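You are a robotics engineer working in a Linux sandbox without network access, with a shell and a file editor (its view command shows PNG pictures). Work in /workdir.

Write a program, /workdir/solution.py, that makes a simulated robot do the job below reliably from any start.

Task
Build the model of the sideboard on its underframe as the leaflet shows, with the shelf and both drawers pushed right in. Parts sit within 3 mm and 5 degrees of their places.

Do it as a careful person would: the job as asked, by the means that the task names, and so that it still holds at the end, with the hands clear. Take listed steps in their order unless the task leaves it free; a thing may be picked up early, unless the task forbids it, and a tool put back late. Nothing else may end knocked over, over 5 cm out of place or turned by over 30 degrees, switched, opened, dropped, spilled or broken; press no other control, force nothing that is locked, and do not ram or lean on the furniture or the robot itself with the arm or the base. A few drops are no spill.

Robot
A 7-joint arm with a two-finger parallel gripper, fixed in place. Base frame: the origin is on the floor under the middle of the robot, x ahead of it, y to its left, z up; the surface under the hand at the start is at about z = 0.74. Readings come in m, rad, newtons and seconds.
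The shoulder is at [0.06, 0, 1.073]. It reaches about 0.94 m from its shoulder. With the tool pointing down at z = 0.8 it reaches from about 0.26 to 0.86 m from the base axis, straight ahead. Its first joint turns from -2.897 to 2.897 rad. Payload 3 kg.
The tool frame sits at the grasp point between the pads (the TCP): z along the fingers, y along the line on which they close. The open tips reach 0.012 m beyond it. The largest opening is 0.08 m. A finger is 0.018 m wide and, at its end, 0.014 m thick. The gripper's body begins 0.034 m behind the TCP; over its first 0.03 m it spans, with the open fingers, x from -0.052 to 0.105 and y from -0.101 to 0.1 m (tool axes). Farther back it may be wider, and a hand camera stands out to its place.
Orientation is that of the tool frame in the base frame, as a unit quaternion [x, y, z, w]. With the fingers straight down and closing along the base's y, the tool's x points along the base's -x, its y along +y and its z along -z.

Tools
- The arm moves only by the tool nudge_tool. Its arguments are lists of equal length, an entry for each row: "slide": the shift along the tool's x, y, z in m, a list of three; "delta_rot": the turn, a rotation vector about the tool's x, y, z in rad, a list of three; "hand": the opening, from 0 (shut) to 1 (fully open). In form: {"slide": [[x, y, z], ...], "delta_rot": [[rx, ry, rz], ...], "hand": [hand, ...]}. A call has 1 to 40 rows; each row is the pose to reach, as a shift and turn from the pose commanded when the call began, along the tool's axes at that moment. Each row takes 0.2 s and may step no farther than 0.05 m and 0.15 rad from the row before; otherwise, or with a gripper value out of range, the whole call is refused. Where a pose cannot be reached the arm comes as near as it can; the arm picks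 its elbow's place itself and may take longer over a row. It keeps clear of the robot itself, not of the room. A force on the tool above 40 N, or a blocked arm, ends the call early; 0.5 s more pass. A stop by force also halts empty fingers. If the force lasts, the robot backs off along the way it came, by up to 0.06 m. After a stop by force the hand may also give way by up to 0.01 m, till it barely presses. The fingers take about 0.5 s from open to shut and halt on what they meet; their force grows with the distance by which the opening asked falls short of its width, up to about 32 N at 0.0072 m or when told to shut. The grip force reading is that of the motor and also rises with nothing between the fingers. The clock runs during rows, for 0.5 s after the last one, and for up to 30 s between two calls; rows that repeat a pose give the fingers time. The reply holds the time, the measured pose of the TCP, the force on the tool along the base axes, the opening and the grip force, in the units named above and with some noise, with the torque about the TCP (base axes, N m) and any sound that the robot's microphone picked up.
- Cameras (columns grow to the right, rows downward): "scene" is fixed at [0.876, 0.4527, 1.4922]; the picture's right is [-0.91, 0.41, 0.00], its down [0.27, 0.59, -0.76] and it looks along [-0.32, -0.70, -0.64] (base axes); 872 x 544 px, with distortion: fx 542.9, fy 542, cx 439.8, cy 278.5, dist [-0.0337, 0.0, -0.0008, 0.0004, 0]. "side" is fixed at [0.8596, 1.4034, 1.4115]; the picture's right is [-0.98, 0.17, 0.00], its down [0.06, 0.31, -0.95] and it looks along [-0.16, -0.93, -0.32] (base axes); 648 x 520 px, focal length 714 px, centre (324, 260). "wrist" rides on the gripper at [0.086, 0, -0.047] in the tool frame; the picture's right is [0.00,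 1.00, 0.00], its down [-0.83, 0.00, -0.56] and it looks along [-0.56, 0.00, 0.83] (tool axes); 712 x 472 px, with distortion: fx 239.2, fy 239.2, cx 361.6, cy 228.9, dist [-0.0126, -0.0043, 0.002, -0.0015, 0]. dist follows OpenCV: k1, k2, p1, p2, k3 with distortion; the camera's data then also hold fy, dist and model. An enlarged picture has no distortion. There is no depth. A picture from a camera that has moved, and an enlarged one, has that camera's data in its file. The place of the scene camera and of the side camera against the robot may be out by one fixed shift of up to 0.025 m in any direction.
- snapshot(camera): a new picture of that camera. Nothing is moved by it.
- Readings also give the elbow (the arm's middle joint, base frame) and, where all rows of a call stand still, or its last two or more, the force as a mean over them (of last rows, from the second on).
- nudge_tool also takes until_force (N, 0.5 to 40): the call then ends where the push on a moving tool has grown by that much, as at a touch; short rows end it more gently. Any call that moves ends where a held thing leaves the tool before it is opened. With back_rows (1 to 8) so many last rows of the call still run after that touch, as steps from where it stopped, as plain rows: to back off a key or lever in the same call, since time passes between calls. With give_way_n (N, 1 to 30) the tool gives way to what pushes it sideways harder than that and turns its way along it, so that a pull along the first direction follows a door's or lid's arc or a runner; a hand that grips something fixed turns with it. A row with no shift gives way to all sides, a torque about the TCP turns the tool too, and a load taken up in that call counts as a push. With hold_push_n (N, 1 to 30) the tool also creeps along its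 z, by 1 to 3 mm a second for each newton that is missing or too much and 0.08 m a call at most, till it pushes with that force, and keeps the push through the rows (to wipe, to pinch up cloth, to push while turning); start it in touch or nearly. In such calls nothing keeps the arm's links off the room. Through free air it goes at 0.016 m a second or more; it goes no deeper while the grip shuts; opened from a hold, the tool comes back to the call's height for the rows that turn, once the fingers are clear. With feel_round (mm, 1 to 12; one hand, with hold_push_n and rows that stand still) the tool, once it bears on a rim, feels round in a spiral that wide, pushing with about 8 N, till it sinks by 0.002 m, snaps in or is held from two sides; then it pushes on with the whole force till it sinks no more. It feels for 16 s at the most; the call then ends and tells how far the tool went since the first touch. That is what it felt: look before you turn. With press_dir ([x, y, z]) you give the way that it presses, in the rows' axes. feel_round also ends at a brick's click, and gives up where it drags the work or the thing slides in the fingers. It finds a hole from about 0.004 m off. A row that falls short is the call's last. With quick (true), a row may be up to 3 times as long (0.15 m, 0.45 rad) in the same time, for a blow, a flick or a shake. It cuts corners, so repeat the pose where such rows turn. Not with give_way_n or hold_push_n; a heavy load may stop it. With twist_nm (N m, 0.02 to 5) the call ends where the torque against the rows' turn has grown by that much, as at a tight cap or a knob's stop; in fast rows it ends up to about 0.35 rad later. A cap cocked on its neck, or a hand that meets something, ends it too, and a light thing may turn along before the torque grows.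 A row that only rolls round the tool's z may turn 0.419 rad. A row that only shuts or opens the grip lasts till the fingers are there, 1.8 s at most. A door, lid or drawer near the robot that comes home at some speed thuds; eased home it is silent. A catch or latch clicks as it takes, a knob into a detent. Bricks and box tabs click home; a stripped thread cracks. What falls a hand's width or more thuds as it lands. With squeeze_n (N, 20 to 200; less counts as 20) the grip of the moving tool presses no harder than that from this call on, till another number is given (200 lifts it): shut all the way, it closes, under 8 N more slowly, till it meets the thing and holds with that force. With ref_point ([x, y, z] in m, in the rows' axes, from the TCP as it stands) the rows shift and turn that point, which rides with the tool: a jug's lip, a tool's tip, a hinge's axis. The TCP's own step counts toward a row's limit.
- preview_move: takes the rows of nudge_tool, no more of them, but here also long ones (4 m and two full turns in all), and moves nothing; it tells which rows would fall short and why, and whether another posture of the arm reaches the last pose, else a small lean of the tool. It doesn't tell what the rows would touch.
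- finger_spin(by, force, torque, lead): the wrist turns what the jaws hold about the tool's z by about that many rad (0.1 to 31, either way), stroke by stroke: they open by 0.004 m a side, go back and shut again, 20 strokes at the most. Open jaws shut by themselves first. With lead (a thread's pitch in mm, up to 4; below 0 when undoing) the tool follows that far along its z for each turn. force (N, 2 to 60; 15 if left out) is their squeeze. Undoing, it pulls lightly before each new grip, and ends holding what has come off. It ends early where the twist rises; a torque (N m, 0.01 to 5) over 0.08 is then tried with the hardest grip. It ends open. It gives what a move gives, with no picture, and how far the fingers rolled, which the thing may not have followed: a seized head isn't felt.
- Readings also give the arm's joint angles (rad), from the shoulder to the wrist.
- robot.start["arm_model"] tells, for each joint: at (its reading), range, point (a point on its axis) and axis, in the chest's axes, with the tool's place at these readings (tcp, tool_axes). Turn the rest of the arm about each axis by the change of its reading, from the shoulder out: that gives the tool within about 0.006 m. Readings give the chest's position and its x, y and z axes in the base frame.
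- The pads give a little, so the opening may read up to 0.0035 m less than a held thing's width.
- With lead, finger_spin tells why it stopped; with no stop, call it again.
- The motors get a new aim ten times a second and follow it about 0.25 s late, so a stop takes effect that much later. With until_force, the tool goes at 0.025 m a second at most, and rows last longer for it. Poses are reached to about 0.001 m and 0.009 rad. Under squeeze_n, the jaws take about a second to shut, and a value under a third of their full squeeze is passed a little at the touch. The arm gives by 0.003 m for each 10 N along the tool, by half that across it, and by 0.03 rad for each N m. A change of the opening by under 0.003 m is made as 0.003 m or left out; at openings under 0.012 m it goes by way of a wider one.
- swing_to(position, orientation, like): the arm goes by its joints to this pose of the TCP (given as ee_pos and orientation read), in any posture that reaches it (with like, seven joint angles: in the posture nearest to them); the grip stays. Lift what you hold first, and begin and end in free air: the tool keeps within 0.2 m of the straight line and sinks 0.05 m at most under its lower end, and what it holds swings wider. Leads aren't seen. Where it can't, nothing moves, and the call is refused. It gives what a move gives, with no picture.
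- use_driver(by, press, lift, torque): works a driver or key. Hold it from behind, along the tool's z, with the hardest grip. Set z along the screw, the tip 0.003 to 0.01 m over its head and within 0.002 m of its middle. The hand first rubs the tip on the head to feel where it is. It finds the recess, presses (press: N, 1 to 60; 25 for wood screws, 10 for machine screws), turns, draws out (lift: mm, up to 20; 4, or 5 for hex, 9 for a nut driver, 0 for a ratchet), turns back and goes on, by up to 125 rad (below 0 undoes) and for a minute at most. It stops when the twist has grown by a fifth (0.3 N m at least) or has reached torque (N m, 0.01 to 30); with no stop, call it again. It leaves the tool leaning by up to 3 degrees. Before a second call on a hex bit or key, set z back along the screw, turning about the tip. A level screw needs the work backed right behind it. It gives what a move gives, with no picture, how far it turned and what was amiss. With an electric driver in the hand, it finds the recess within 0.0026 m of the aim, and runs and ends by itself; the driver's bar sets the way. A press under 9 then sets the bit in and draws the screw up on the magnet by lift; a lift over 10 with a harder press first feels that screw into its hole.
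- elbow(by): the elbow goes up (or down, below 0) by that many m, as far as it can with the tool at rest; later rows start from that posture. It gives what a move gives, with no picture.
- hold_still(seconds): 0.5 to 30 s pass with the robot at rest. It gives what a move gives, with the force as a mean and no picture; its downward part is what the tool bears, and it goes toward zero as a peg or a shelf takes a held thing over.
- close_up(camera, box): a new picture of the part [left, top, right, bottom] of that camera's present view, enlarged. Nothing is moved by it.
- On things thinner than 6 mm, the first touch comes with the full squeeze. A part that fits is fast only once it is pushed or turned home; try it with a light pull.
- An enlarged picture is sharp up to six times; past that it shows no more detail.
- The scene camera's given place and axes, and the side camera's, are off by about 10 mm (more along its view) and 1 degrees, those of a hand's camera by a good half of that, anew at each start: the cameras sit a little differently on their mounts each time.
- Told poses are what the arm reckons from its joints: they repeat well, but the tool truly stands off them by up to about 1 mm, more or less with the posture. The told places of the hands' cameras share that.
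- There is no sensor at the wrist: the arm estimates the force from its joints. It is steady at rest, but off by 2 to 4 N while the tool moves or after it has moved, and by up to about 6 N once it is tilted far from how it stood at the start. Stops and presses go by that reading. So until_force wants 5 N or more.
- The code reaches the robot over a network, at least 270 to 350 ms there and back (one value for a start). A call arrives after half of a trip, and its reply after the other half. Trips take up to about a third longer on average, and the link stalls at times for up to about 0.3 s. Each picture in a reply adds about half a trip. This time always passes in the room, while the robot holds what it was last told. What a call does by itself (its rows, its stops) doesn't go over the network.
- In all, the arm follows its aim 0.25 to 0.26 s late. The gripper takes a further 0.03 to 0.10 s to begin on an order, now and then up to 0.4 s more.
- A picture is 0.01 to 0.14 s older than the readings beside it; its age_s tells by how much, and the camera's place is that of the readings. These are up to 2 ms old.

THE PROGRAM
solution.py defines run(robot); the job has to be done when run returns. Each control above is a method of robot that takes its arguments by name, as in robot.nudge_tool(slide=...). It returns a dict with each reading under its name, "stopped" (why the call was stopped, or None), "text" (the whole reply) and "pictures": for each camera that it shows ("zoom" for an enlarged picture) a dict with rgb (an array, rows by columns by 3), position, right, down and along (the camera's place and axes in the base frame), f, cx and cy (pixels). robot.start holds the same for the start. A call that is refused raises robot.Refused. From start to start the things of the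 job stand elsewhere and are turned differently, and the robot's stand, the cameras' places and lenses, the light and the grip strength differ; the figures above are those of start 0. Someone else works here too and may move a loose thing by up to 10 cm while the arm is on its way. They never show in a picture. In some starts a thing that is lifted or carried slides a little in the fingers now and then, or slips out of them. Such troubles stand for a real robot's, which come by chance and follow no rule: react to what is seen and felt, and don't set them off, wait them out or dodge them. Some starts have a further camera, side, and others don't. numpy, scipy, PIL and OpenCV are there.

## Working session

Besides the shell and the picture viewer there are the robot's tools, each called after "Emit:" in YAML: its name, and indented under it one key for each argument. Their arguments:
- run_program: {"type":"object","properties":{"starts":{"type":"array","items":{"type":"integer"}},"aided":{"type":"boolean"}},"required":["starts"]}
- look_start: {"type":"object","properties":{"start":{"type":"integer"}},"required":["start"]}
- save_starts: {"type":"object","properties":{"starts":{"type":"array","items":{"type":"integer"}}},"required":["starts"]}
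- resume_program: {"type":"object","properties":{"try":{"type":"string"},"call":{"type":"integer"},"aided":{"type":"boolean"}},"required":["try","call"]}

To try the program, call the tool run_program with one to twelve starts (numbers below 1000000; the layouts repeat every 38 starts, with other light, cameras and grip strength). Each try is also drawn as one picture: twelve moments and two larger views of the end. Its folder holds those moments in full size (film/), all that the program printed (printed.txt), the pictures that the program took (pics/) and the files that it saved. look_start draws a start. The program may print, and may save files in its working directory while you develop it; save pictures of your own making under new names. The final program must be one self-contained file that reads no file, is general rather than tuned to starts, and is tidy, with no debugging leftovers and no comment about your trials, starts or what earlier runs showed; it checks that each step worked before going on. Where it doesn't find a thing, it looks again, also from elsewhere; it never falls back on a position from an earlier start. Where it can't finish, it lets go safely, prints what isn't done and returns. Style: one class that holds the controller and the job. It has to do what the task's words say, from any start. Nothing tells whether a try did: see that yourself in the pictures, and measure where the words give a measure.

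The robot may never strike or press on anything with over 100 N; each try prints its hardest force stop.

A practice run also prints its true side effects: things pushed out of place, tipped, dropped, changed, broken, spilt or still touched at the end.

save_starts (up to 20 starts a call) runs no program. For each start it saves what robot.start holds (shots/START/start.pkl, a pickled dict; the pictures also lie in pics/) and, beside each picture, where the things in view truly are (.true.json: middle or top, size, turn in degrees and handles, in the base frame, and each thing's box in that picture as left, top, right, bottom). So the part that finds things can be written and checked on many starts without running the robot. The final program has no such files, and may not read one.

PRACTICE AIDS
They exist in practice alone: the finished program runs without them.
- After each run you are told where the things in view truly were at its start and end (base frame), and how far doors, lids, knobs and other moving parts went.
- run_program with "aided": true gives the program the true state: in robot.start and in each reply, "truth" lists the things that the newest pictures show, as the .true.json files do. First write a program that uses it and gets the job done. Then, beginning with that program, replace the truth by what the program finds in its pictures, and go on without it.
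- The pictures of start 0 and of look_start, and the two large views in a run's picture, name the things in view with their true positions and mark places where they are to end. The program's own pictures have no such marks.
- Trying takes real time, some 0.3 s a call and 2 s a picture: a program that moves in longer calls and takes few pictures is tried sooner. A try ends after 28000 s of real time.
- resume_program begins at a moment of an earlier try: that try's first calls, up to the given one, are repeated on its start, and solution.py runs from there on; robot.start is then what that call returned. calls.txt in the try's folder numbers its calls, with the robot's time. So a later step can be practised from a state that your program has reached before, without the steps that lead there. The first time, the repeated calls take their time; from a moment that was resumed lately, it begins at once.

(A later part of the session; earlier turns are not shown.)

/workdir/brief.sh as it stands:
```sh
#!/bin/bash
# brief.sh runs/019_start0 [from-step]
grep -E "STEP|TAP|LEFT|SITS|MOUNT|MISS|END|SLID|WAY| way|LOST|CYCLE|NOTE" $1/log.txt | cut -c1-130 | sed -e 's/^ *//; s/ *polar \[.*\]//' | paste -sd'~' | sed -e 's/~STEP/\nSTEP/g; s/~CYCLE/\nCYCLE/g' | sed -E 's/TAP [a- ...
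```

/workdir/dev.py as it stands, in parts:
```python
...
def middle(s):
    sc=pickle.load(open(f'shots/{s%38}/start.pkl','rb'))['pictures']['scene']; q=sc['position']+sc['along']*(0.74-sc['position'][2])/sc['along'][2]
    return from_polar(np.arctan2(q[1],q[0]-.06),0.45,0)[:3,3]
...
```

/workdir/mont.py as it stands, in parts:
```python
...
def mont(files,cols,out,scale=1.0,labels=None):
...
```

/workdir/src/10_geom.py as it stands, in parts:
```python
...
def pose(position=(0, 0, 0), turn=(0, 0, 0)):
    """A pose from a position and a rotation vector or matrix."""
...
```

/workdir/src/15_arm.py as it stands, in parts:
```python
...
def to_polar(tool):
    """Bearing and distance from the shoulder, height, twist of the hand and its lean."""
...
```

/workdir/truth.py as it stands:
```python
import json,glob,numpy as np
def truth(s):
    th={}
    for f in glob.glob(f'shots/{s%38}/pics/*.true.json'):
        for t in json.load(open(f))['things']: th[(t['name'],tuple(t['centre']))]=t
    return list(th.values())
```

View /workdir/runs/019_start0/film.png

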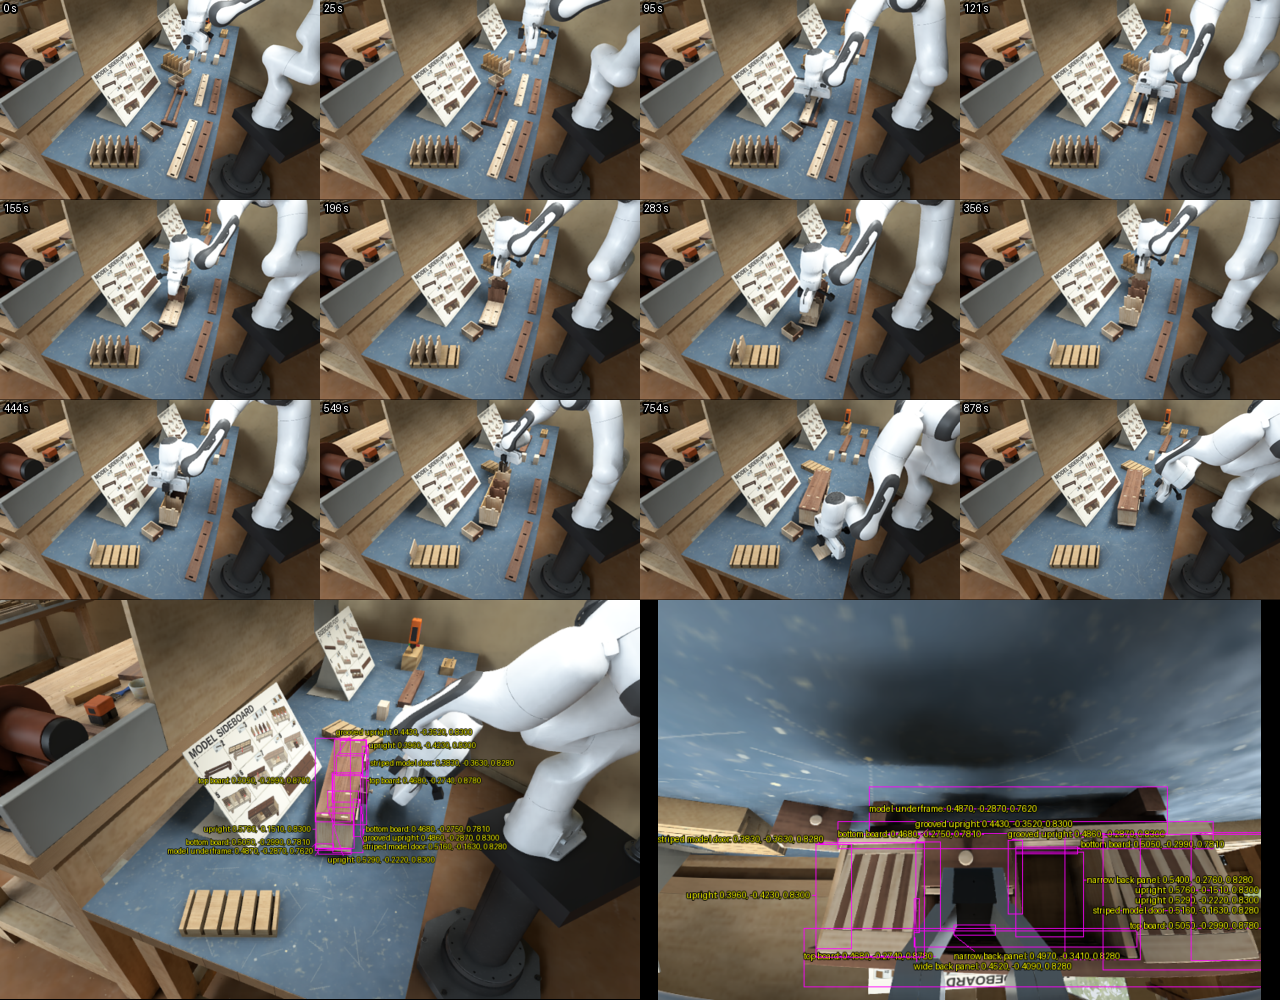

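```bash
cd /workdir && ls -la v/l1 v/l2 v/o0; ls runs/019_start0/pics | tail -32 | paste -sd' '; ls runs/00[3-7]*/pics | head -60 | paste -sd' '; cat mont.py
```

```text
-rw-r--r-- 1 agent agent 205 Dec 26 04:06 v/l1
-rw-r--r-- 1 agent agent 210 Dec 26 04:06 v/l2
-rw-r--r-- 1 agent agent 984 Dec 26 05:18 v/o0
458_wrist.json 458_wrist.png 460_wrist.json 460_wrist.png 465_wrist.json 465_wrist.png 470_wrist.json 470_wrist.png 472_wrist.json 472_wrist.png 475_wrist.json 475_wrist.png 478_wrist.json 478_wrist.png 479_zoom.json 479_zoom.png 484_wrist.json 484_wrist.png 487_zoom.json 487_zoom.png 489_wrist.json 489_wrist.png 492_zoom.json 492_zoom.png 494_wrist.json 494_wrist.png 497_zoom.json 497_zoom.png 499_wrist.json 499_wrist.png 500_zoom.json 500_zoom.png
runs/003_start2/pics: 000_scene.json 000_scene.png 000_side.json 000_side.png 000_wrist.json 000_wrist.png 001_zoom.json 001_zoom.png 002_zoom.json 002_zoom.png 003_zoom.json 003_zoom.png 004_zoom.json 004_zoom.png 005_zoom.json 005_zoom.png 006_zoom.json 006_zoom.png  runs/004_start1/pics: 000_scene.json 000_scene.png 000_side.json 000_side.png 000_wrist.json 000_wrist.png 003_wrist.json 003_wrist.png 004_zoom.json 004_zoom.png 007_wrist.json 007_wrist.png 008_zoom.json 008_zoom.png 012_wrist.json 012_wrist.png 013_zoom.json 013_zoom.png 015_wrist.json 015_wrist.png 016_zoom.json 016_zoom.png 019_wrist.json 019_wrist.png 020_zoom.json 020_zoom.png 022_wrist.json 022_wrist.png 023_zoom.json 023_zoom.png 026_wrist.json 026_wrist.png 027_zoom.json 027_zoom.png 029_wrist.json 029_wrist.png 030_zoom.json 030_zoom.png 
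import sys,cv2,numpy as np
def mont(files,cols,out,scale=1.0,labels=None):
    ims=[cv2.imread(f) if isinstance(f,str) else f for f in files]
    ims=[cv2.resize(i,None,fx=scale,fy=scale,interpolation=cv2.INTER_AREA if scale<1 else cv2.INTER_CUBIC) for i in ims]
    h=max(i.shape[0] for i in ims);w=max(i.shape[1] for i in ims)
    rows=(len(ims)+cols-1)//cols
    M=np.zeros((rows*h,cols*w,3),np.uint8)
    for k,i in enumerate(ims):
        r,c=divmod(k,cols);M[r*h:r*h+i.shape[0],c*w:c*w+i.shape[1]]=i
        if labels: cv2.putText(M,str(labels[k]),(c*w+5,r*h+22),0,0.7,(0,255,255),2)
    cv2.imwrite(out,M)
if __name__=='__main__':
    mont(sys.argv[4:],int(sys.argv[2]),sys.argv[1],float(sys.argv[3]),[f.split('/')[-1][:12] for f in sys.argv[4:]])
```

```bash
cd /workdir && python3 mont.py v/a.png 2 0.9 runs/019_start0/pics/{460_wrist,478_wrist,479_zoom,484_wrist,487_zoom,489_wrist}.png; python3 mont.py v/b.png 3 0.5 runs/003_start2/pics/00[1-6]_zoom.png
```

```text
(no output)
```

View /workdir/v/a.png

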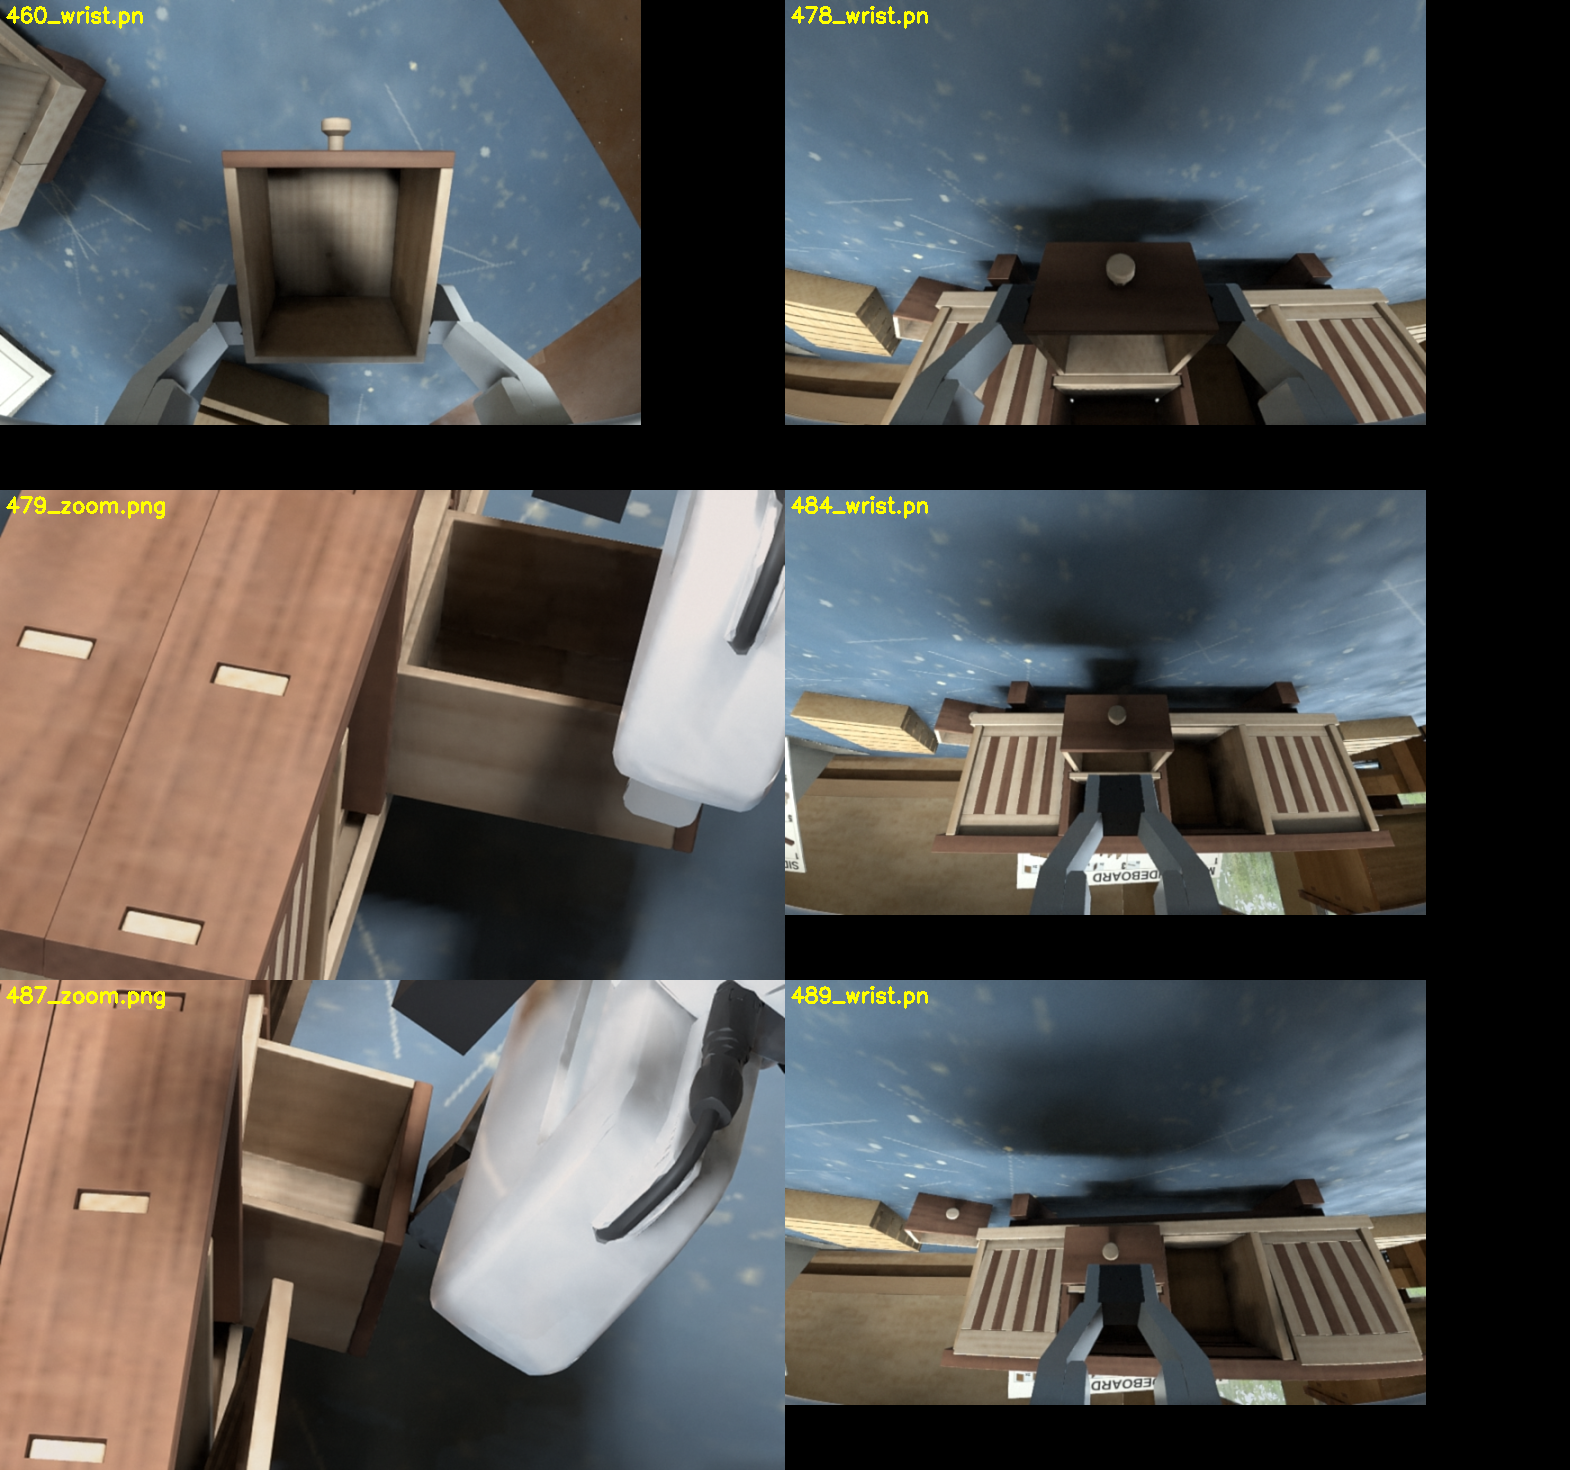

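View /workdir/v/b.png

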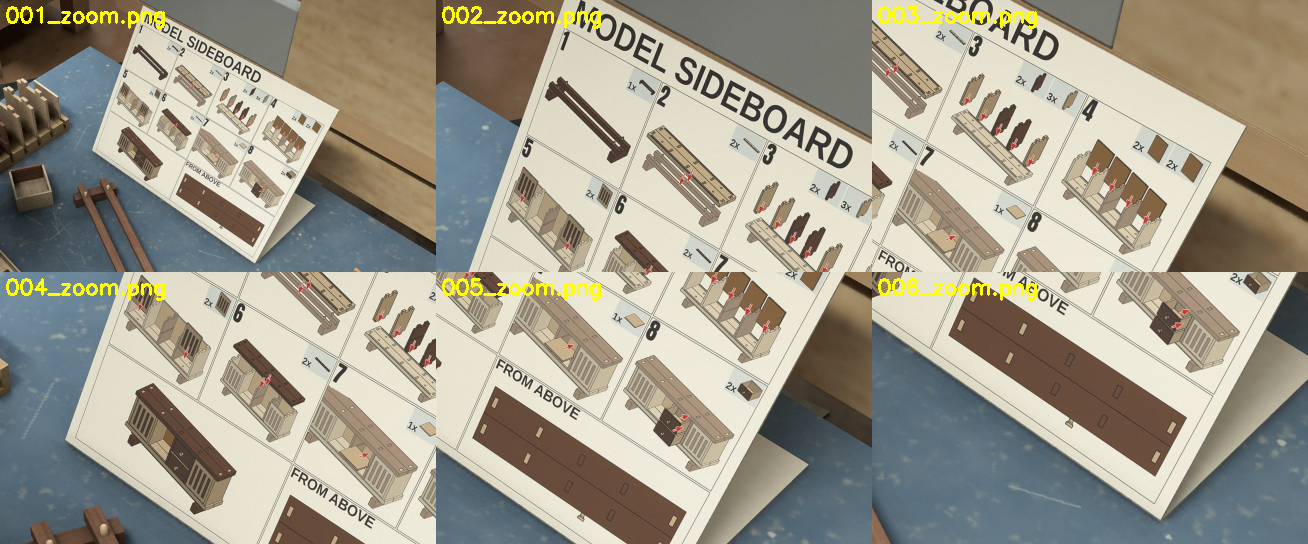

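```bash
cd /workdir && cat > q4.py <<'E'
from dev import *
for s in range(38):
    d=pickle.load(open(f'shots/{s}/start.pkl','rb')); T=pose(d['ee_pos'],Rotation.from_quat(d['orientation']).as_matrix())
    print(s,np.array(d['joint angles']),to_polar(T)[[0,1,3]], '%.2f'%to_polar(pose(middle(s)))[0])
E
python3 q4.py; cat runs/020_start6/log.txt | cut -c1-200; cat ik.py | head -40; python3 -c "
import json,glob
d=json.load(open(glob.glob('shots/0/pics/*scene.true.json')[0]))
for t in (d if isinstance(d,list) else d['things']):
    if 'top' in str(t)[:40] or 'door' in str(t)[:60]: print(t)
"
```

```text
0 [ 0.21 -0.52 -1.    2.43 -0.5   1.07 -0.47] [-0.86  0.44  0.86] -0.68
1 [ 0.21 -0.27  0.    2.58 -0.    0.83  0.21] [ 0.21  0.42 -0.21] 0.05
2 [ 0.56 -0.35  0.01  2.46  0.01  1.03  0.57] [ 0.57  0.43 -0.57] 0.09
3 [-0.06 -0.59 -0.02  2.69 -0.01  1.04 -0.07] [-0.08  0.35  0.08] -0.36
4 [ 0.96 -0.31 -0.05  2.38 -0.01  1.07  0.92] [ 0.91  0.45 -0.91] 0.99
5 [ 0.34 -0.27  0.01  2.46  0.    0.95  0.35] [ 0.35  0.44 -0.35] 0.06
6 [-1.28 -0.37 -0.03  2.46 -0.01  1.05 -1.3 ] [-1.31  0.43  1.31] -1.12
7 [-0.29 -0.52 -0.3   2.57 -0.17  1.07 -0.47] [-0.61  0.39  0.61] -0.04
8 [-0.01 -0.22 -0.01  2.35 -0.    1.01 -0.01] [-0.01  0.47  0.01] 0.03
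9 [-0.55 -0.6  -0.09  2.68 -0.06  1.06 -0.6 ] [-0.65  0.35  0.65] -0.82
10 [ 0.   -0.32 -0.33  2.52 -0.13  0.93 -0.23] [-0.33  0.43  0.33] -0.44
11 [-0.02 -0.35 -0.33  2.48 -0.13  1.   -0.25] [-0.35  0.43  0.35] 0.30
12 [ 0.07 -0.29  0.01  2.55  0.    0.87  0.07] [ 0.08  0.43 -0.07] -0.74
13 [ 1.21 -0.64  0.01  2.62  0.01  1.17  1.22] [ 1.23  0.35 -1.23] 0.80
14 [ 1.17 -0.27  0.32  2.36  0.1   1.04  1.44] [ 1.51  0.46 -1.51] 0.95
15 [ 1.03 -0.4   0.58  2.41  0.24  1.08  1.45] [ 1.65  0.44 -1.65] 0.90
16 [-0.27 -0.45 -0.02  2.55 -0.01  1.03 -0.29] [-0.3  0.4  0.3] -0.69
17 [ 0.3  -0.56 -0.04  2.76 -0.02  0.95  0.28] [ 0.26  0.35 -0.26] 0.03
18 [ 0.24 -0.34 -0.8   2.53 -0.32  0.88 -0.32] [-0.56  0.43  0.56] -0.04
19 [ 0.54 -0.66  0.02  2.61  0.01  1.2   0.55] [ 0.56  0.35 -0.56] 0.87
20 [ 1.1  -0.11  0.    2.4   0.    0.86  1.1 ] [ 1.1   0.48 -1.1 ] 0.85
21 [ 0.58 -0.14  0.01  2.15  0.    1.13  0.59] [ 0.6   0.51 -0.6 ] 0.91
22 [-0.17 -0.5  -0.02  2.57 -0.01  1.07 -0.19] [-0.2   0.39  0.2 ] -0.30
23 [ 0.66 -0.16  0.    2.39  0.    0.92  0.66] [ 0.66  0.47 -0.66] 0.74
24 [ 0.61 -0.39 -0.03  2.65 -0.02  0.88  0.59] [ 0.58  0.39 -0.57] 0.20
25 [-0.06 -0.46 -0.03  2.58 -0.01  1.02 -0.07] [-0.08  0.39  0.08] 0.47
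26 [ 1.35 -0.09  0.13  2.22  0.01  1.01  1.47] [ 1.48  0.51 -1.48] 0.87
27 [ 0.22 -0.5   0.03  2.51  0.01  1.13  0.24] [ 0.25  0.39 -0.25] 0.65
28 [ 0.15 -0.28 -0.44  2.47 -0.14  0.93 -0.19] [-0.3   0.44  0.3 ] -0.74
29 [-0.17 -0.31 -0.09  2.33 -0.03  1.12 -0.23] [-0.26  0.45  0.26] 0.15
30 [ 1.3  -0.6   0.02  2.57  0.01  1.18  1.32] [ 1.32  0.36 -1.33] 1.11
31 [ 1.36 -0.46  0.01  2.49  0.01  1.11  1.36] [ 1.37  0.4  -1.37] 0.86
32 [-0.2  -0.48 -0.3   2.58 -0.16  1.03 -0.39] [-0.52  0.39  0.52] 0.07
33 [-0.86 -0.06 -0.03  2.33 -0.    0.87 -0.89] [-0.89  0.5   0.89] -0.27
34 [ 0.13 -0.34 -0.56  2.58 -0.24  0.87 -0.25] [-0.43  0.42  0.43] 0.05
35 [-1.44 -0.4  -0.02  2.52 -0.01  1.02 -1.45] [-1.46  0.41  1.46] -0.77
36 [ 0.98 -0.1   0.04  2.28  0.    0.96  1.02] [ 1.02  0.5  -1.02] 0.17
37 [ 1.27 -0.41  0.02  2.45  0.01  1.1   1.28] [ 1.29  0.42 -1.29] 1.03
resumed /workdir/runs/018_start0/ck0152.pkl
[-2.414, -1.33, 1.689, 1.67, 1.342, 1.433, -1.463] [0.3451, 0.1441, 1.139] [-0.27  0.66  0.9   0.82  0.   -0.  ]
 153 t108 send n6  err [0.10 0.20 1.10 | -1.9 -0.5 -0.0] F[0.0, -0.9, -0.4] q-2.4,-1.2,1.6,1.6,1.2,1.6,-1.4 w16.5  
elbow [-2.731, -0.557, 2.321, 1.681, 0.447, 1.101, -1.096] [0.2809, 0.0302, 1.3119] 110.2 width: 0.0165
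finger_force: 0.2
joint angles: [-2.731, -0.557, 2.321, 1.681, 0.447, 1.101, -1.096]
elbow: [0.2809, 0.0302, 1.3119]
out of reach, approached as far as the arm can: row 1
chest position: [0.0, 0.0001, 1.0732]
chest axes: [[1.0, 0.0, 0.0001], [0.0, 1.0, 0.0001], [-0.0001, -0.0001, 1.0]]
 155 t114 send n13  err [1.04 0.05 -0.04 | 5.3 -3.4 -1.1] F[0.15, -1.67, 0.33] q-1.7,-0.6,1.1,2.4,0.6,1.1,-0.4 w16.5  
[0.1443, 0.1301, 1.361]
 156 t118 send n20  err [-0.66 -0.05 -0.04 | -2.0 -0.0 -4.0] F[-1.2, -1.5, -0.2] q-2.2,0.7,0.9,1.5,-0.6,1.2,-1.2 w16.5  
[-0.0239, -0.2428, 1.2741]
 157 t124 send n22  err [-0.68 0.77 0.26 | 0.5 1.9 1.2] F[0.0, -1.3, 0.6] q-2.7,0.8,1.7,2.5,-0.9,1.0,-2.9 w16.5  
[-0.094, -0.1669, 1.3081]
 159 t131 send n28  err [0.52 -0.13 -0.04 | -1.0 -1.8 1.1] F[-0.7, -0.7, 0.0] q-2.8,0.4,1.8,2.5,-0.6,0.8,0.4 w16.5  
[-0.0259, -0.1181, 1.365]
 160 t134 send n20  err [8.53 -12.21 99.46 | 2.0 0.1 535.4] F[-0.8, -0.3, 0.4] q-2.9,0.7,1.8,2.6,-0.8,1.0,2.1 w16.5  MISS
       {'out of reach, approached as far as the arm can': 'row 12 (row 12: joint 1, 7 at its end (1 is at the shoulder); short by 0.005 m and 0.14 rad)'}
[-0.095, -0.1279, 1.3301]
 161 t135 send n20  err [-388.95 -14.10 -42.84 | 0.6 2.3 -1962.7] F[-0.8, -0.7, 0.5] q-2.9,0.7,1.8,2.6,-0.8,1.0,2.1 w16.5  MISS
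       {'out of reach, approached as far as the arm can': 'row 1 (row 1: joint 1, 7 at its end (1 is at the shoulder); short by 0.017 m and 0.0 rad)'}
[-0.0998, -0.129, 1.3268]
swing [-1.19, -0.15, 0.672, 2.262, 0.108, 1.0, -0.082] 139.0 [-0.40 0.24 0.14 | 1.9 -0.5 1.1] , 0.0]
force: [-0.3, -0.2, -0.8]
torque: [0.03, 0.05, -0.01]
gripper_width: 0.0165
finger_force: 0.1
joint angles: [-1.19, -0.15, 0.672, 2.262, 0.108, 1.0, -0.082]
elbow: [0.1141, 0.0041, 1.3951]
chest position: [0.0001, 0.0002, 1.0732]
chest axes: [[1.0, 0.0, 0.0], [0.0, 1.0, 0.0], [0.0, 0.0, 1.0]]
swing [-1.19, -0.15, 0.672, 2.262, 0.106, 1.0, -0.082] 140.0 [-0.26 0.28 0.34 | 3.9 -1.0 1.1] , 0.0]
force: [-0.3, -0.1, -0.8]
torque: [0.02, 0.04, -0.01]
gripper_width: 0.0165
finger_force: 0.0
joint angles: [-1.19, -0.15, 0.672, 2.262, 0.106, 1.0, -0.082]
elbow: [0.1141, 0.0041, 1.3951]
chest position: [0.0001, 0.0002, 1.0732]
chest axes: [[1.0, 0.0, 0.0], [0.0, 1.0, 0.0], [0.0, 0.0, 1.0]]
END real 186
from dev import *
M=pickle.load(open('shots/0/start.pkl','rb'))['arm_model']; AT=np.array(M['at']); RG=np.array(M['range']); PT=np.array(M['point'])+[0,0,1.0731]; AX=np.array(M['axis']); AX/=norm(AX)[:,None]
T0=pose(np.array(M['tcp'])+[0,0,1.0731],Rotation.from_matrix(np.array(M['tool_axes']).T).as_matrix())
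def rod(a,t):
    K=np.array([[0,-a[2],a[1]],[a[2],0,-a[0]],[-a[1],a[0],0]]); return np.eye(3)+np.sin(t)*K+(1-np.cos(t))*K@K
def fk(q):
    R=np.eye(3);p=np.zeros(3);P=[];A=[]
    for i in range(7):
        P.append(R@PT[i]+p);A.append(R@AX[i]); r=rod(AX[i],q[i]-AT[i]); p=p+R@(PT[i]-r@PT[i]); R=R@r
    T=np.eye(4);T[:3,:3]=R@T0[:3,:3];T[:3,3]=R@T0[:3,3]+p
    return T,np.array(P),np.array(A)
def ik(G,q=None):
    pol=to_polar(G)
    if q is None: q=np.array([pol[0],0.2,0,2.0,0,0.9,np.clip(-0.785-pol[3],-3.4,1.9)])
    for it in range(150):
        T,P,A=fk(q); e=np.r_[G[:3,3]-T[:3,3],0.2*Rotation.from_matrix(G[:3,:3]@T[:3,:3].T).as_rotvec()]
        J=np.vstack([np.cross(A,T[:3,3]-P).T,0.2*A.T]); Ji=J.T@np.linalg.inv(J@J.T+1e-4*np.eye(6))
        g=np.exp(-(q-RG[:,0])/0.15)-np.exp(-(RG[:,1]-q)/0.15)
        d=Ji@e+(np.eye(7)-Ji@J)@g*0.1*(it<120); q=np.clip(q+d*min(1,0.25/norm(d)),RG[:,0],RG[:,1])
    m=np.minimum(q-RG[:,0],RG[:,1]-q)
    return (m.min() if norm(e)<0.001 else -norm(e)*10),m.argmin()+1,q
def layout(s):
    T=truth(s); u=[t for t in T if 'underframe' in t['name']][0]; m=flat(*u['centre'][:2],0.74,np.radians(u['yaw']))
    if m[:3,1]@(m[:3,3]-SHOULDER)<0: m=m@HALF_TURN
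    g=sorted([t for t in T if 'grooved' in t['name']],key=lambda t:np.hypot(t['centre'][0]-.06,t['centre'][1]))[0]
    r=flat(*g['centre'][:2],0.74,np.radians(g['yaw']))
    if r[:3,0]@(r[:3,3]-SHOULDER)<0: r=r@HALF_TURN
    return m,r@flat(0.0875,0)
if __name__=='__main__':
  for s in range(38):
    m,r=layout(s); sh=r@in_slot(5); o=[]
    for yaw,b in ((np.pi,45),(np.pi,55),(0,35)):
        G=sh@grip_at(0,0,70,yaw,np.radians(b)*(1 if yaw else -1)); assert G[:3,2]@sh[:3,0]>0
        o.append('%5.2f/%d'%ik(G)[:2])
    o.append('|')
    for yaw,b in ((0,45),(0,35),(np.pi,55)):
        G=m@grip_at(39,-140,90,np.pi/2+yaw,np.radians(b)*(1 if yaw else -1)); assert G[:3,2]@m[:3,1]>0
        o.append('%5.2f/%d'%ik(G)[:2])
    pm=to_polar(m@grip_at(0,0,0,np.pi/2)); pr=to_polar(sh@grip_at(0,0,0))
    print(s,'model r%.2f tw%5.2f shelf r%.2f tw%5.2f'%(pm[1],pm[3],pr[1],pr[3]),*o)
{'name': 'top board', 'centre': [0.483, 0.018, 0.746], 'size': [0.348, 0.045, 0.011], 'yaw': -137.0, 'tilt': 0, 'foot_top_z': [0.74, 0.751], 'box': [503, 327, 581, 498]}
{'name': 'top board', 'centre': [0.189, -0.275, 0.746], 'size': [0.348, 0.045, 0.011], 'yaw': -132.0, 'tilt': 0, 'foot_top_z': [0.74, 0.751], 'box': [566, 213, 605, 314]}
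{'name': 'striped model door', 'centre': [0.241, -0.547, 0.795], 'size': [0.077, 0.005, 0.094], 'yaw': -157.0, 'tilt': 0, 'foot_top_z': [0.748, 0.842], 'box': [496, 163, 520, 202]}
{'name': 'striped model door', 'centre': [0.255, -0.58, 0.795], 'size': [0.077, 0.005, 0.094], 'yaw': -157.0, 'tilt': 0, 'foot_top_z': [0.748, 0.842], 'box': [486, 159, 508, 196]}
```

```bash
cd /workdir && for r in 019_start1 019_start6 018_start1 018_start6 011_start1 011_start6; do echo == $r; ./brief.sh runs/$r 0 200 | cut -c1-200; grep -E "hold sup" runs/$r/log.txt | awk '{gsub(/\[/,""); if ($7>3||$7<-3) print}' | cut -c1-120; done 2>&1 | head -90
```

```text
== 019_start1
CYCLE 0 grooved upright~SLID True~T 22 -2.9~LEFT 0.2
CYCLE 1 door~SLID False~T 22 -3.0~LEFT 0.5
CYCLE 2 grooved upright~SLID False~T 22 -2.8~LEFT 0.5
CYCLE 3 door~SLID False~T 22 -2.6~LEFT 0.5
CYCLE 4 grooved upright~SLID False~T 22 -3.0~LEFT 0.3
CYCLE 5 door~SLID False~T 22 -2.9~LEFT 0.3
CYCLE 6 grooved upright~SLID False~T 22 -2.7~LEFT 0.5
CYCLE 7 door~SLID True~T 22 -2.7~LEFT 1.9~T 22 -2.5~LEFT 2.2~T 22 -2.5~LEFT 1.9~END real 529
== 019_start6
CYCLE 0 grooved upright~27 t88 send n22  err [-11.01 14.02 29.86 | -3 -2 -0.8] F[0.3, -0.3, -0.4] T[-0.07, -0.09, 0.02] w6.4 [-7.94 -15.56 126.40 | ~SLID False~T 22 -2.9~LEFT 0.5
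CYCLE 1 door~38 t109 send n25  err [487.63 279.61 2.30 | -3.4 9.1 2127.5] F[-0.4, -0.4, -0.2] T[0.02, -0.09, 0.0] w13.6  MISS~40 t110 send n24  err [572.99 289.61 -87.11 | -10.1 -0.7 631.7] F[0.2, -0.
== 018_start1
STEP 0 back bottom board~e 0.08~T 8 0.6~T 8 at 1.3 0 left 0.4~T 8 at 0 1.3 left -2.4~LEFT 1.0~off 0.3 sup 0.91
STEP 1 front bottom board~e 0.09~T 8 -3.0~LEFT 0.0~off 1.6 sup 0.90
STEP 2 grooved upright~e 0.48~T 10.5 -2.6~LEFT -0.0~off 1.1 sup 0.77
STEP 3 grooved upright~e 0.49~T 10.5 -2.8~LEFT 0.2~off 0.8 sup 0.76
STEP 4 upright~e 0.49~T 10.5 -3.1~LEFT -0.1~off 1.1 sup 0.67
STEP 5 upright~e 0.49~T 10.5 -2.8~LEFT 0.2~off 0.7 sup 0.73
STEP 6 upright~e 0.09~END real 527
== 018_start6
STEP 0 back bottom board~e 0.09~T 8 -2.5~LEFT 0.6~off 0.7 sup 0.93
STEP 1 front bottom board~e 0.10~END real 223
== 011_start1
END real 198
== 011_start6
END real 197
```

```bash
cd /workdir && tail -22 runs/018_start1/log.txt | cut -c1-200; echo; tail -22 runs/018_start6/log.txt | cut -c1-200; echo; grep -A14 "CYCLE 0" runs/019_start1/log.txt | cut -c1-180
```

```text
     LEFT 0.2
 130 t255 send n1  err [0.04 0.03 0.09 | -0.5 -3.4 -2.2] F[0.53, 0.07, 0.8] T[-0.09, -0.13, 0.27] w16.5 [-162.86 0.43 36.85 | 3.1 -1.9 -1.9] 
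 131 t257 send n6  err [0.04 -0.37 -0.41 | 1.5 -3.4 -2.2] F[0.2, 0.2, -1.9] T[-0.09, 0.02, 0.23] w16.5  
 132 look f239 off [-0.13 0.14 0.28 | 0.0 1.3 -2.4]
     measure underframe+ sup 0.76 n1310 d [-0.28 -0.08 0.12 | -0.6 -1.4 -1.1] doubt [0.08 0.06 0.05 0.6  0.56 0.39]
     measure upright sup 0.73 n277 d [0.00 0.42 -0.28 | 0.1 -1.8 -4.9] doubt [0.11 0.32 0.29 2.55 1.29 1.58]
     SITS upright off 0.7 sup 0.73
CK 132 done 6 real 497
STEP 6 upright
MOUNT upright effort 0.09 polar [ 0.6   0.69  0.83  0.87 -0.    0.  ]
 133 t261 send n13  err [-0.38 0.13 0.03 | 3.3 -0.7 -0.3] F[-0.5, 0.0, 1.0] T[-0.01, -0.03, 0.11] w16.5  
 134 look f504 off [0.33 -0.03 -0.34 | -0.5 -1.3 -2.5]
     measure upright rack+ sup 0.77 n1098 d [0.23 -0.03 -0.16 | 0.4 0.0 0.7] doubt [0.03 0.03 0.05 0.59 0.35 0.29]
     measure upright sup 0.65 n242 d [-0.15 0.01 -0.02 | -1.3 1.5 -0.6] doubt [0.05 0.16 0.18 1.37 0.64 0.97]
 135 t263 send n3  err [0.18 -0.03 -0.21 | 4.0 -2.3 -0.5] F[0.3, 0.2, 0.0] T[-0.29, 0.1, 0.24] w16.5  
 136 t266 send n13 {'until_force': 9} err [0.08 0.17 0.31 | 4.0 -2.3 -0.5] F[0.4, 0.4, 0.4] T[-0.13, 0.02, 0.34] w16.5  
 137 t268 send n1  err [0.07 0.16 0.40 | 3.8 -2.2 -0.4] F[0.43, 0.16, 0.6] T[-0.12, -0.03, 0.37] w6.5  
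 138 t270 send n6  err [-0.13 -0.24 -0.00 | 3.8 -2.2 -0.4] F[1.1, 0.5, -2.8] T[-0.08, 0.07, 0.19] w5.7  
 139 look f239 off [0.26 0.26 0.16 | -0.4 -1.3 -2.4]
     kept 0.42 [0.47 -0.05 0.60 | 5.0 -1.3 1.9]
     hold sup 0.72 n216 d(tool) [0.30 0.03 25.76 | 5.6 -14.8 1.9] doubt [0.11 0.05 0.08 0.89 1.2  1.14]
END real 527

     hold sup 0.81 n457 d(tool) [-0.11 -0.01 0.03 | 0.8 2.3 0.1] doubt [0.02 0.03 0.03 1.4  0.36 0.45]
     LEFT 0.6
  35 t98 send n1  err [0.16 -0.30 0.17 | 0.5 -2.9 -0.5] F[0.13, -1.49, -0.13] T[0.12, 0.03, 0.02] w52.2 [0.11 22.72 36.44 | 1.6 4.0 -0.7] 
  36 t100 send n6  err [0.36 0.20 0.57 | 0.5 -2.9 2.2] F[-0.5, 0.0, -0.5] T[0.02, -0.13, 0.05] w52.2  
  37 look f239 off [-0.03 -0.08 0.37 | 2.5 1.5 2.0]
     measure underframe+ sup 0.89 n787 d [-0.99 -0.09 1.03 | -3.3 1.3 0.1] doubt [0.1  0.07 0.1  1.59 0.83 0.39]
     measure bottom board sup 0.93 n538 d [0.16 0.01 0.17 | -5.9 2.4 0.3] doubt [0.09 0.07 0.16 7.25 1.29 0.47]
     SITS bottom board off 0.7 sup 0.93
CK 37 done 1 real 188
STEP 1 front bottom board
MOUNT bottom board effort 0.10 polar [-1.41  0.53  0.76  2.2   0.   -0.  ]
  38 t106 send n23  err [0.17 -0.44 -0.33 | -1.7 0.7 3.1] F[-0.6, -0.4, -1.1] T[-0.09, -0.06, 0.02] w52.2  
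  39 look f239 off [-0.20 -0.20 -0.38 | -0.6 -1.4 1.3]
     measure bottom board+ sup 0.93 n538 d [-0.58 0.05 0.16 | -0.1 0.4 -1.1] doubt [0.09 0.04 0.14 1.97 1.06 0.48]
  40 t108 send n4  err [-0.07 0.66 0.27 | 3.2 -1.2 2.4] F[-0.4, -1.0, 0.0] T[-0.02, 0.13, 0.03] w52.2  
  41 t109 send n4 {'until_force': 9} err [0.73 0.26 0.21 | 3.2 -1.2 2.4] F[-0.4, -1.2, 0.7] T[0.07, -0.1, 0.02] w52.2  
  42 t111 send n1  err [-0.11 -0.45 0.10 | 3.0 -1.2 2.2] F[-0.35, -1.13, 0.8] T[0.08, -0.01, 0.09] w43.8  
  43 t113 send n6  err [0.19 0.15 0.50 | 3.0 -1.2 2.2] F[-0.1, -0.8, -1.2] T[0.02, -0.13, 0.0] w43.8  
  44 look f239 off [-0.26 -0.17 0.20 | -1.1 1.2 1.5]
     kept 0.72 [-0.95 -0.20 1.37 | -0.3 -5.4 -0.9]
     hold sup 0.85 n487 d(tool) [1.12 0.17 0.38 | -1.1 -2.2 1.3] doubt [0.02 0.04 0.04 1.37 0.33 0.44]
END real 223

CYCLE 0 grooved upright
  19 t70 send n27  err [-0.04 -0.17 0.39 | 1.8 -0.4 -0.5] F[0.4, -0.4, 0.5] T[0.05, 0.02, 0.17] w15.8  
  20 look f505 off [0.24 0.28 0.08 | -0.2 0.9 -2.2]
     measure upright rack sup 0.70 n1322 d [-0.84 0.19 -0.31 | -2.0 -0.2 1.7] doubt [0.03 0.03 0.03 0.35 0.31 0.25]
     measure grooved upright sup 0.70 n246 d [-0.23 -0.13 -0.23 | -2.1 1.8 0.7] doubt [0.05 0.14 0.17 1.35 0.64 0.96]
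  21 t72 send n3  err [-0.28 0.19 0.07 | 2.9 -2.3 -2.9] F[0.9, -1.0, 0.6] T[-0.05, 0.02, 0.07] w15.8  
  22 t75 send n13 {'until_force': 9} err [-0.18 0.19 -0.28 | 5.7 -2.4 -2.9] F[0.6, 1.3, 1.8] T[-0.1, -0.07, 0.24] w15.8  
  23 t76 send n1  err [-0.06 0.07 -0.15 | 5.3 -2.3 -2.7] F[0.79, 1.06, 1.72] T[-0.06, -0.13, 0.22] w6.5  
  24 t78 send n6  err [-0.26 -0.33 0.25 | 2.4 -2.1 -2.6] F[-0.5, 0.0, -2.4] T[-0.01, -0.03, 0.11] w6.0  
  25 look f239 off [0.01 0.11 0.19 | -0.5 -1.8 -1.8]
     kept 0.46 [0.25 0.09 0.06 | 3.4 -1.2 2.6]
     hold sup 0.79 n222 d(tool) [1.43 0.02 18.80 | 1.1 0.1 1.8] doubt [0.08 0.04 0.06 0.78 0.98 1.1 ]
SLID True
  26 t81 send n7  err [-0.62 0.66 0.06 | -2.4 -0.8 -4.0] F[0.4, 0.4, -0.1] T[-0.08, 0.06, 0.19] w6.0  
  27 look f239 off [0.16 -0.01 -0.05 | -0.4 1.1 -1.8]
```

```bash
cd /workdir && python3 -c "
import cv2,numpy as np
from mont import mont
o=[]
for n in (484,489,499):
    im=cv2.imread(f'runs/019_start0/pics/{n}_wrist.png')[350:440,330:690].astype(float)
    o.append(cv2.resize((255*(im/255)**0.5).astype(np.uint8),None,fx=3.5,fy=3.5,interpolation=cv2.INTER_CUBIC))
mont(o,1,'v/a.png')"
```

```text
(no output)
```

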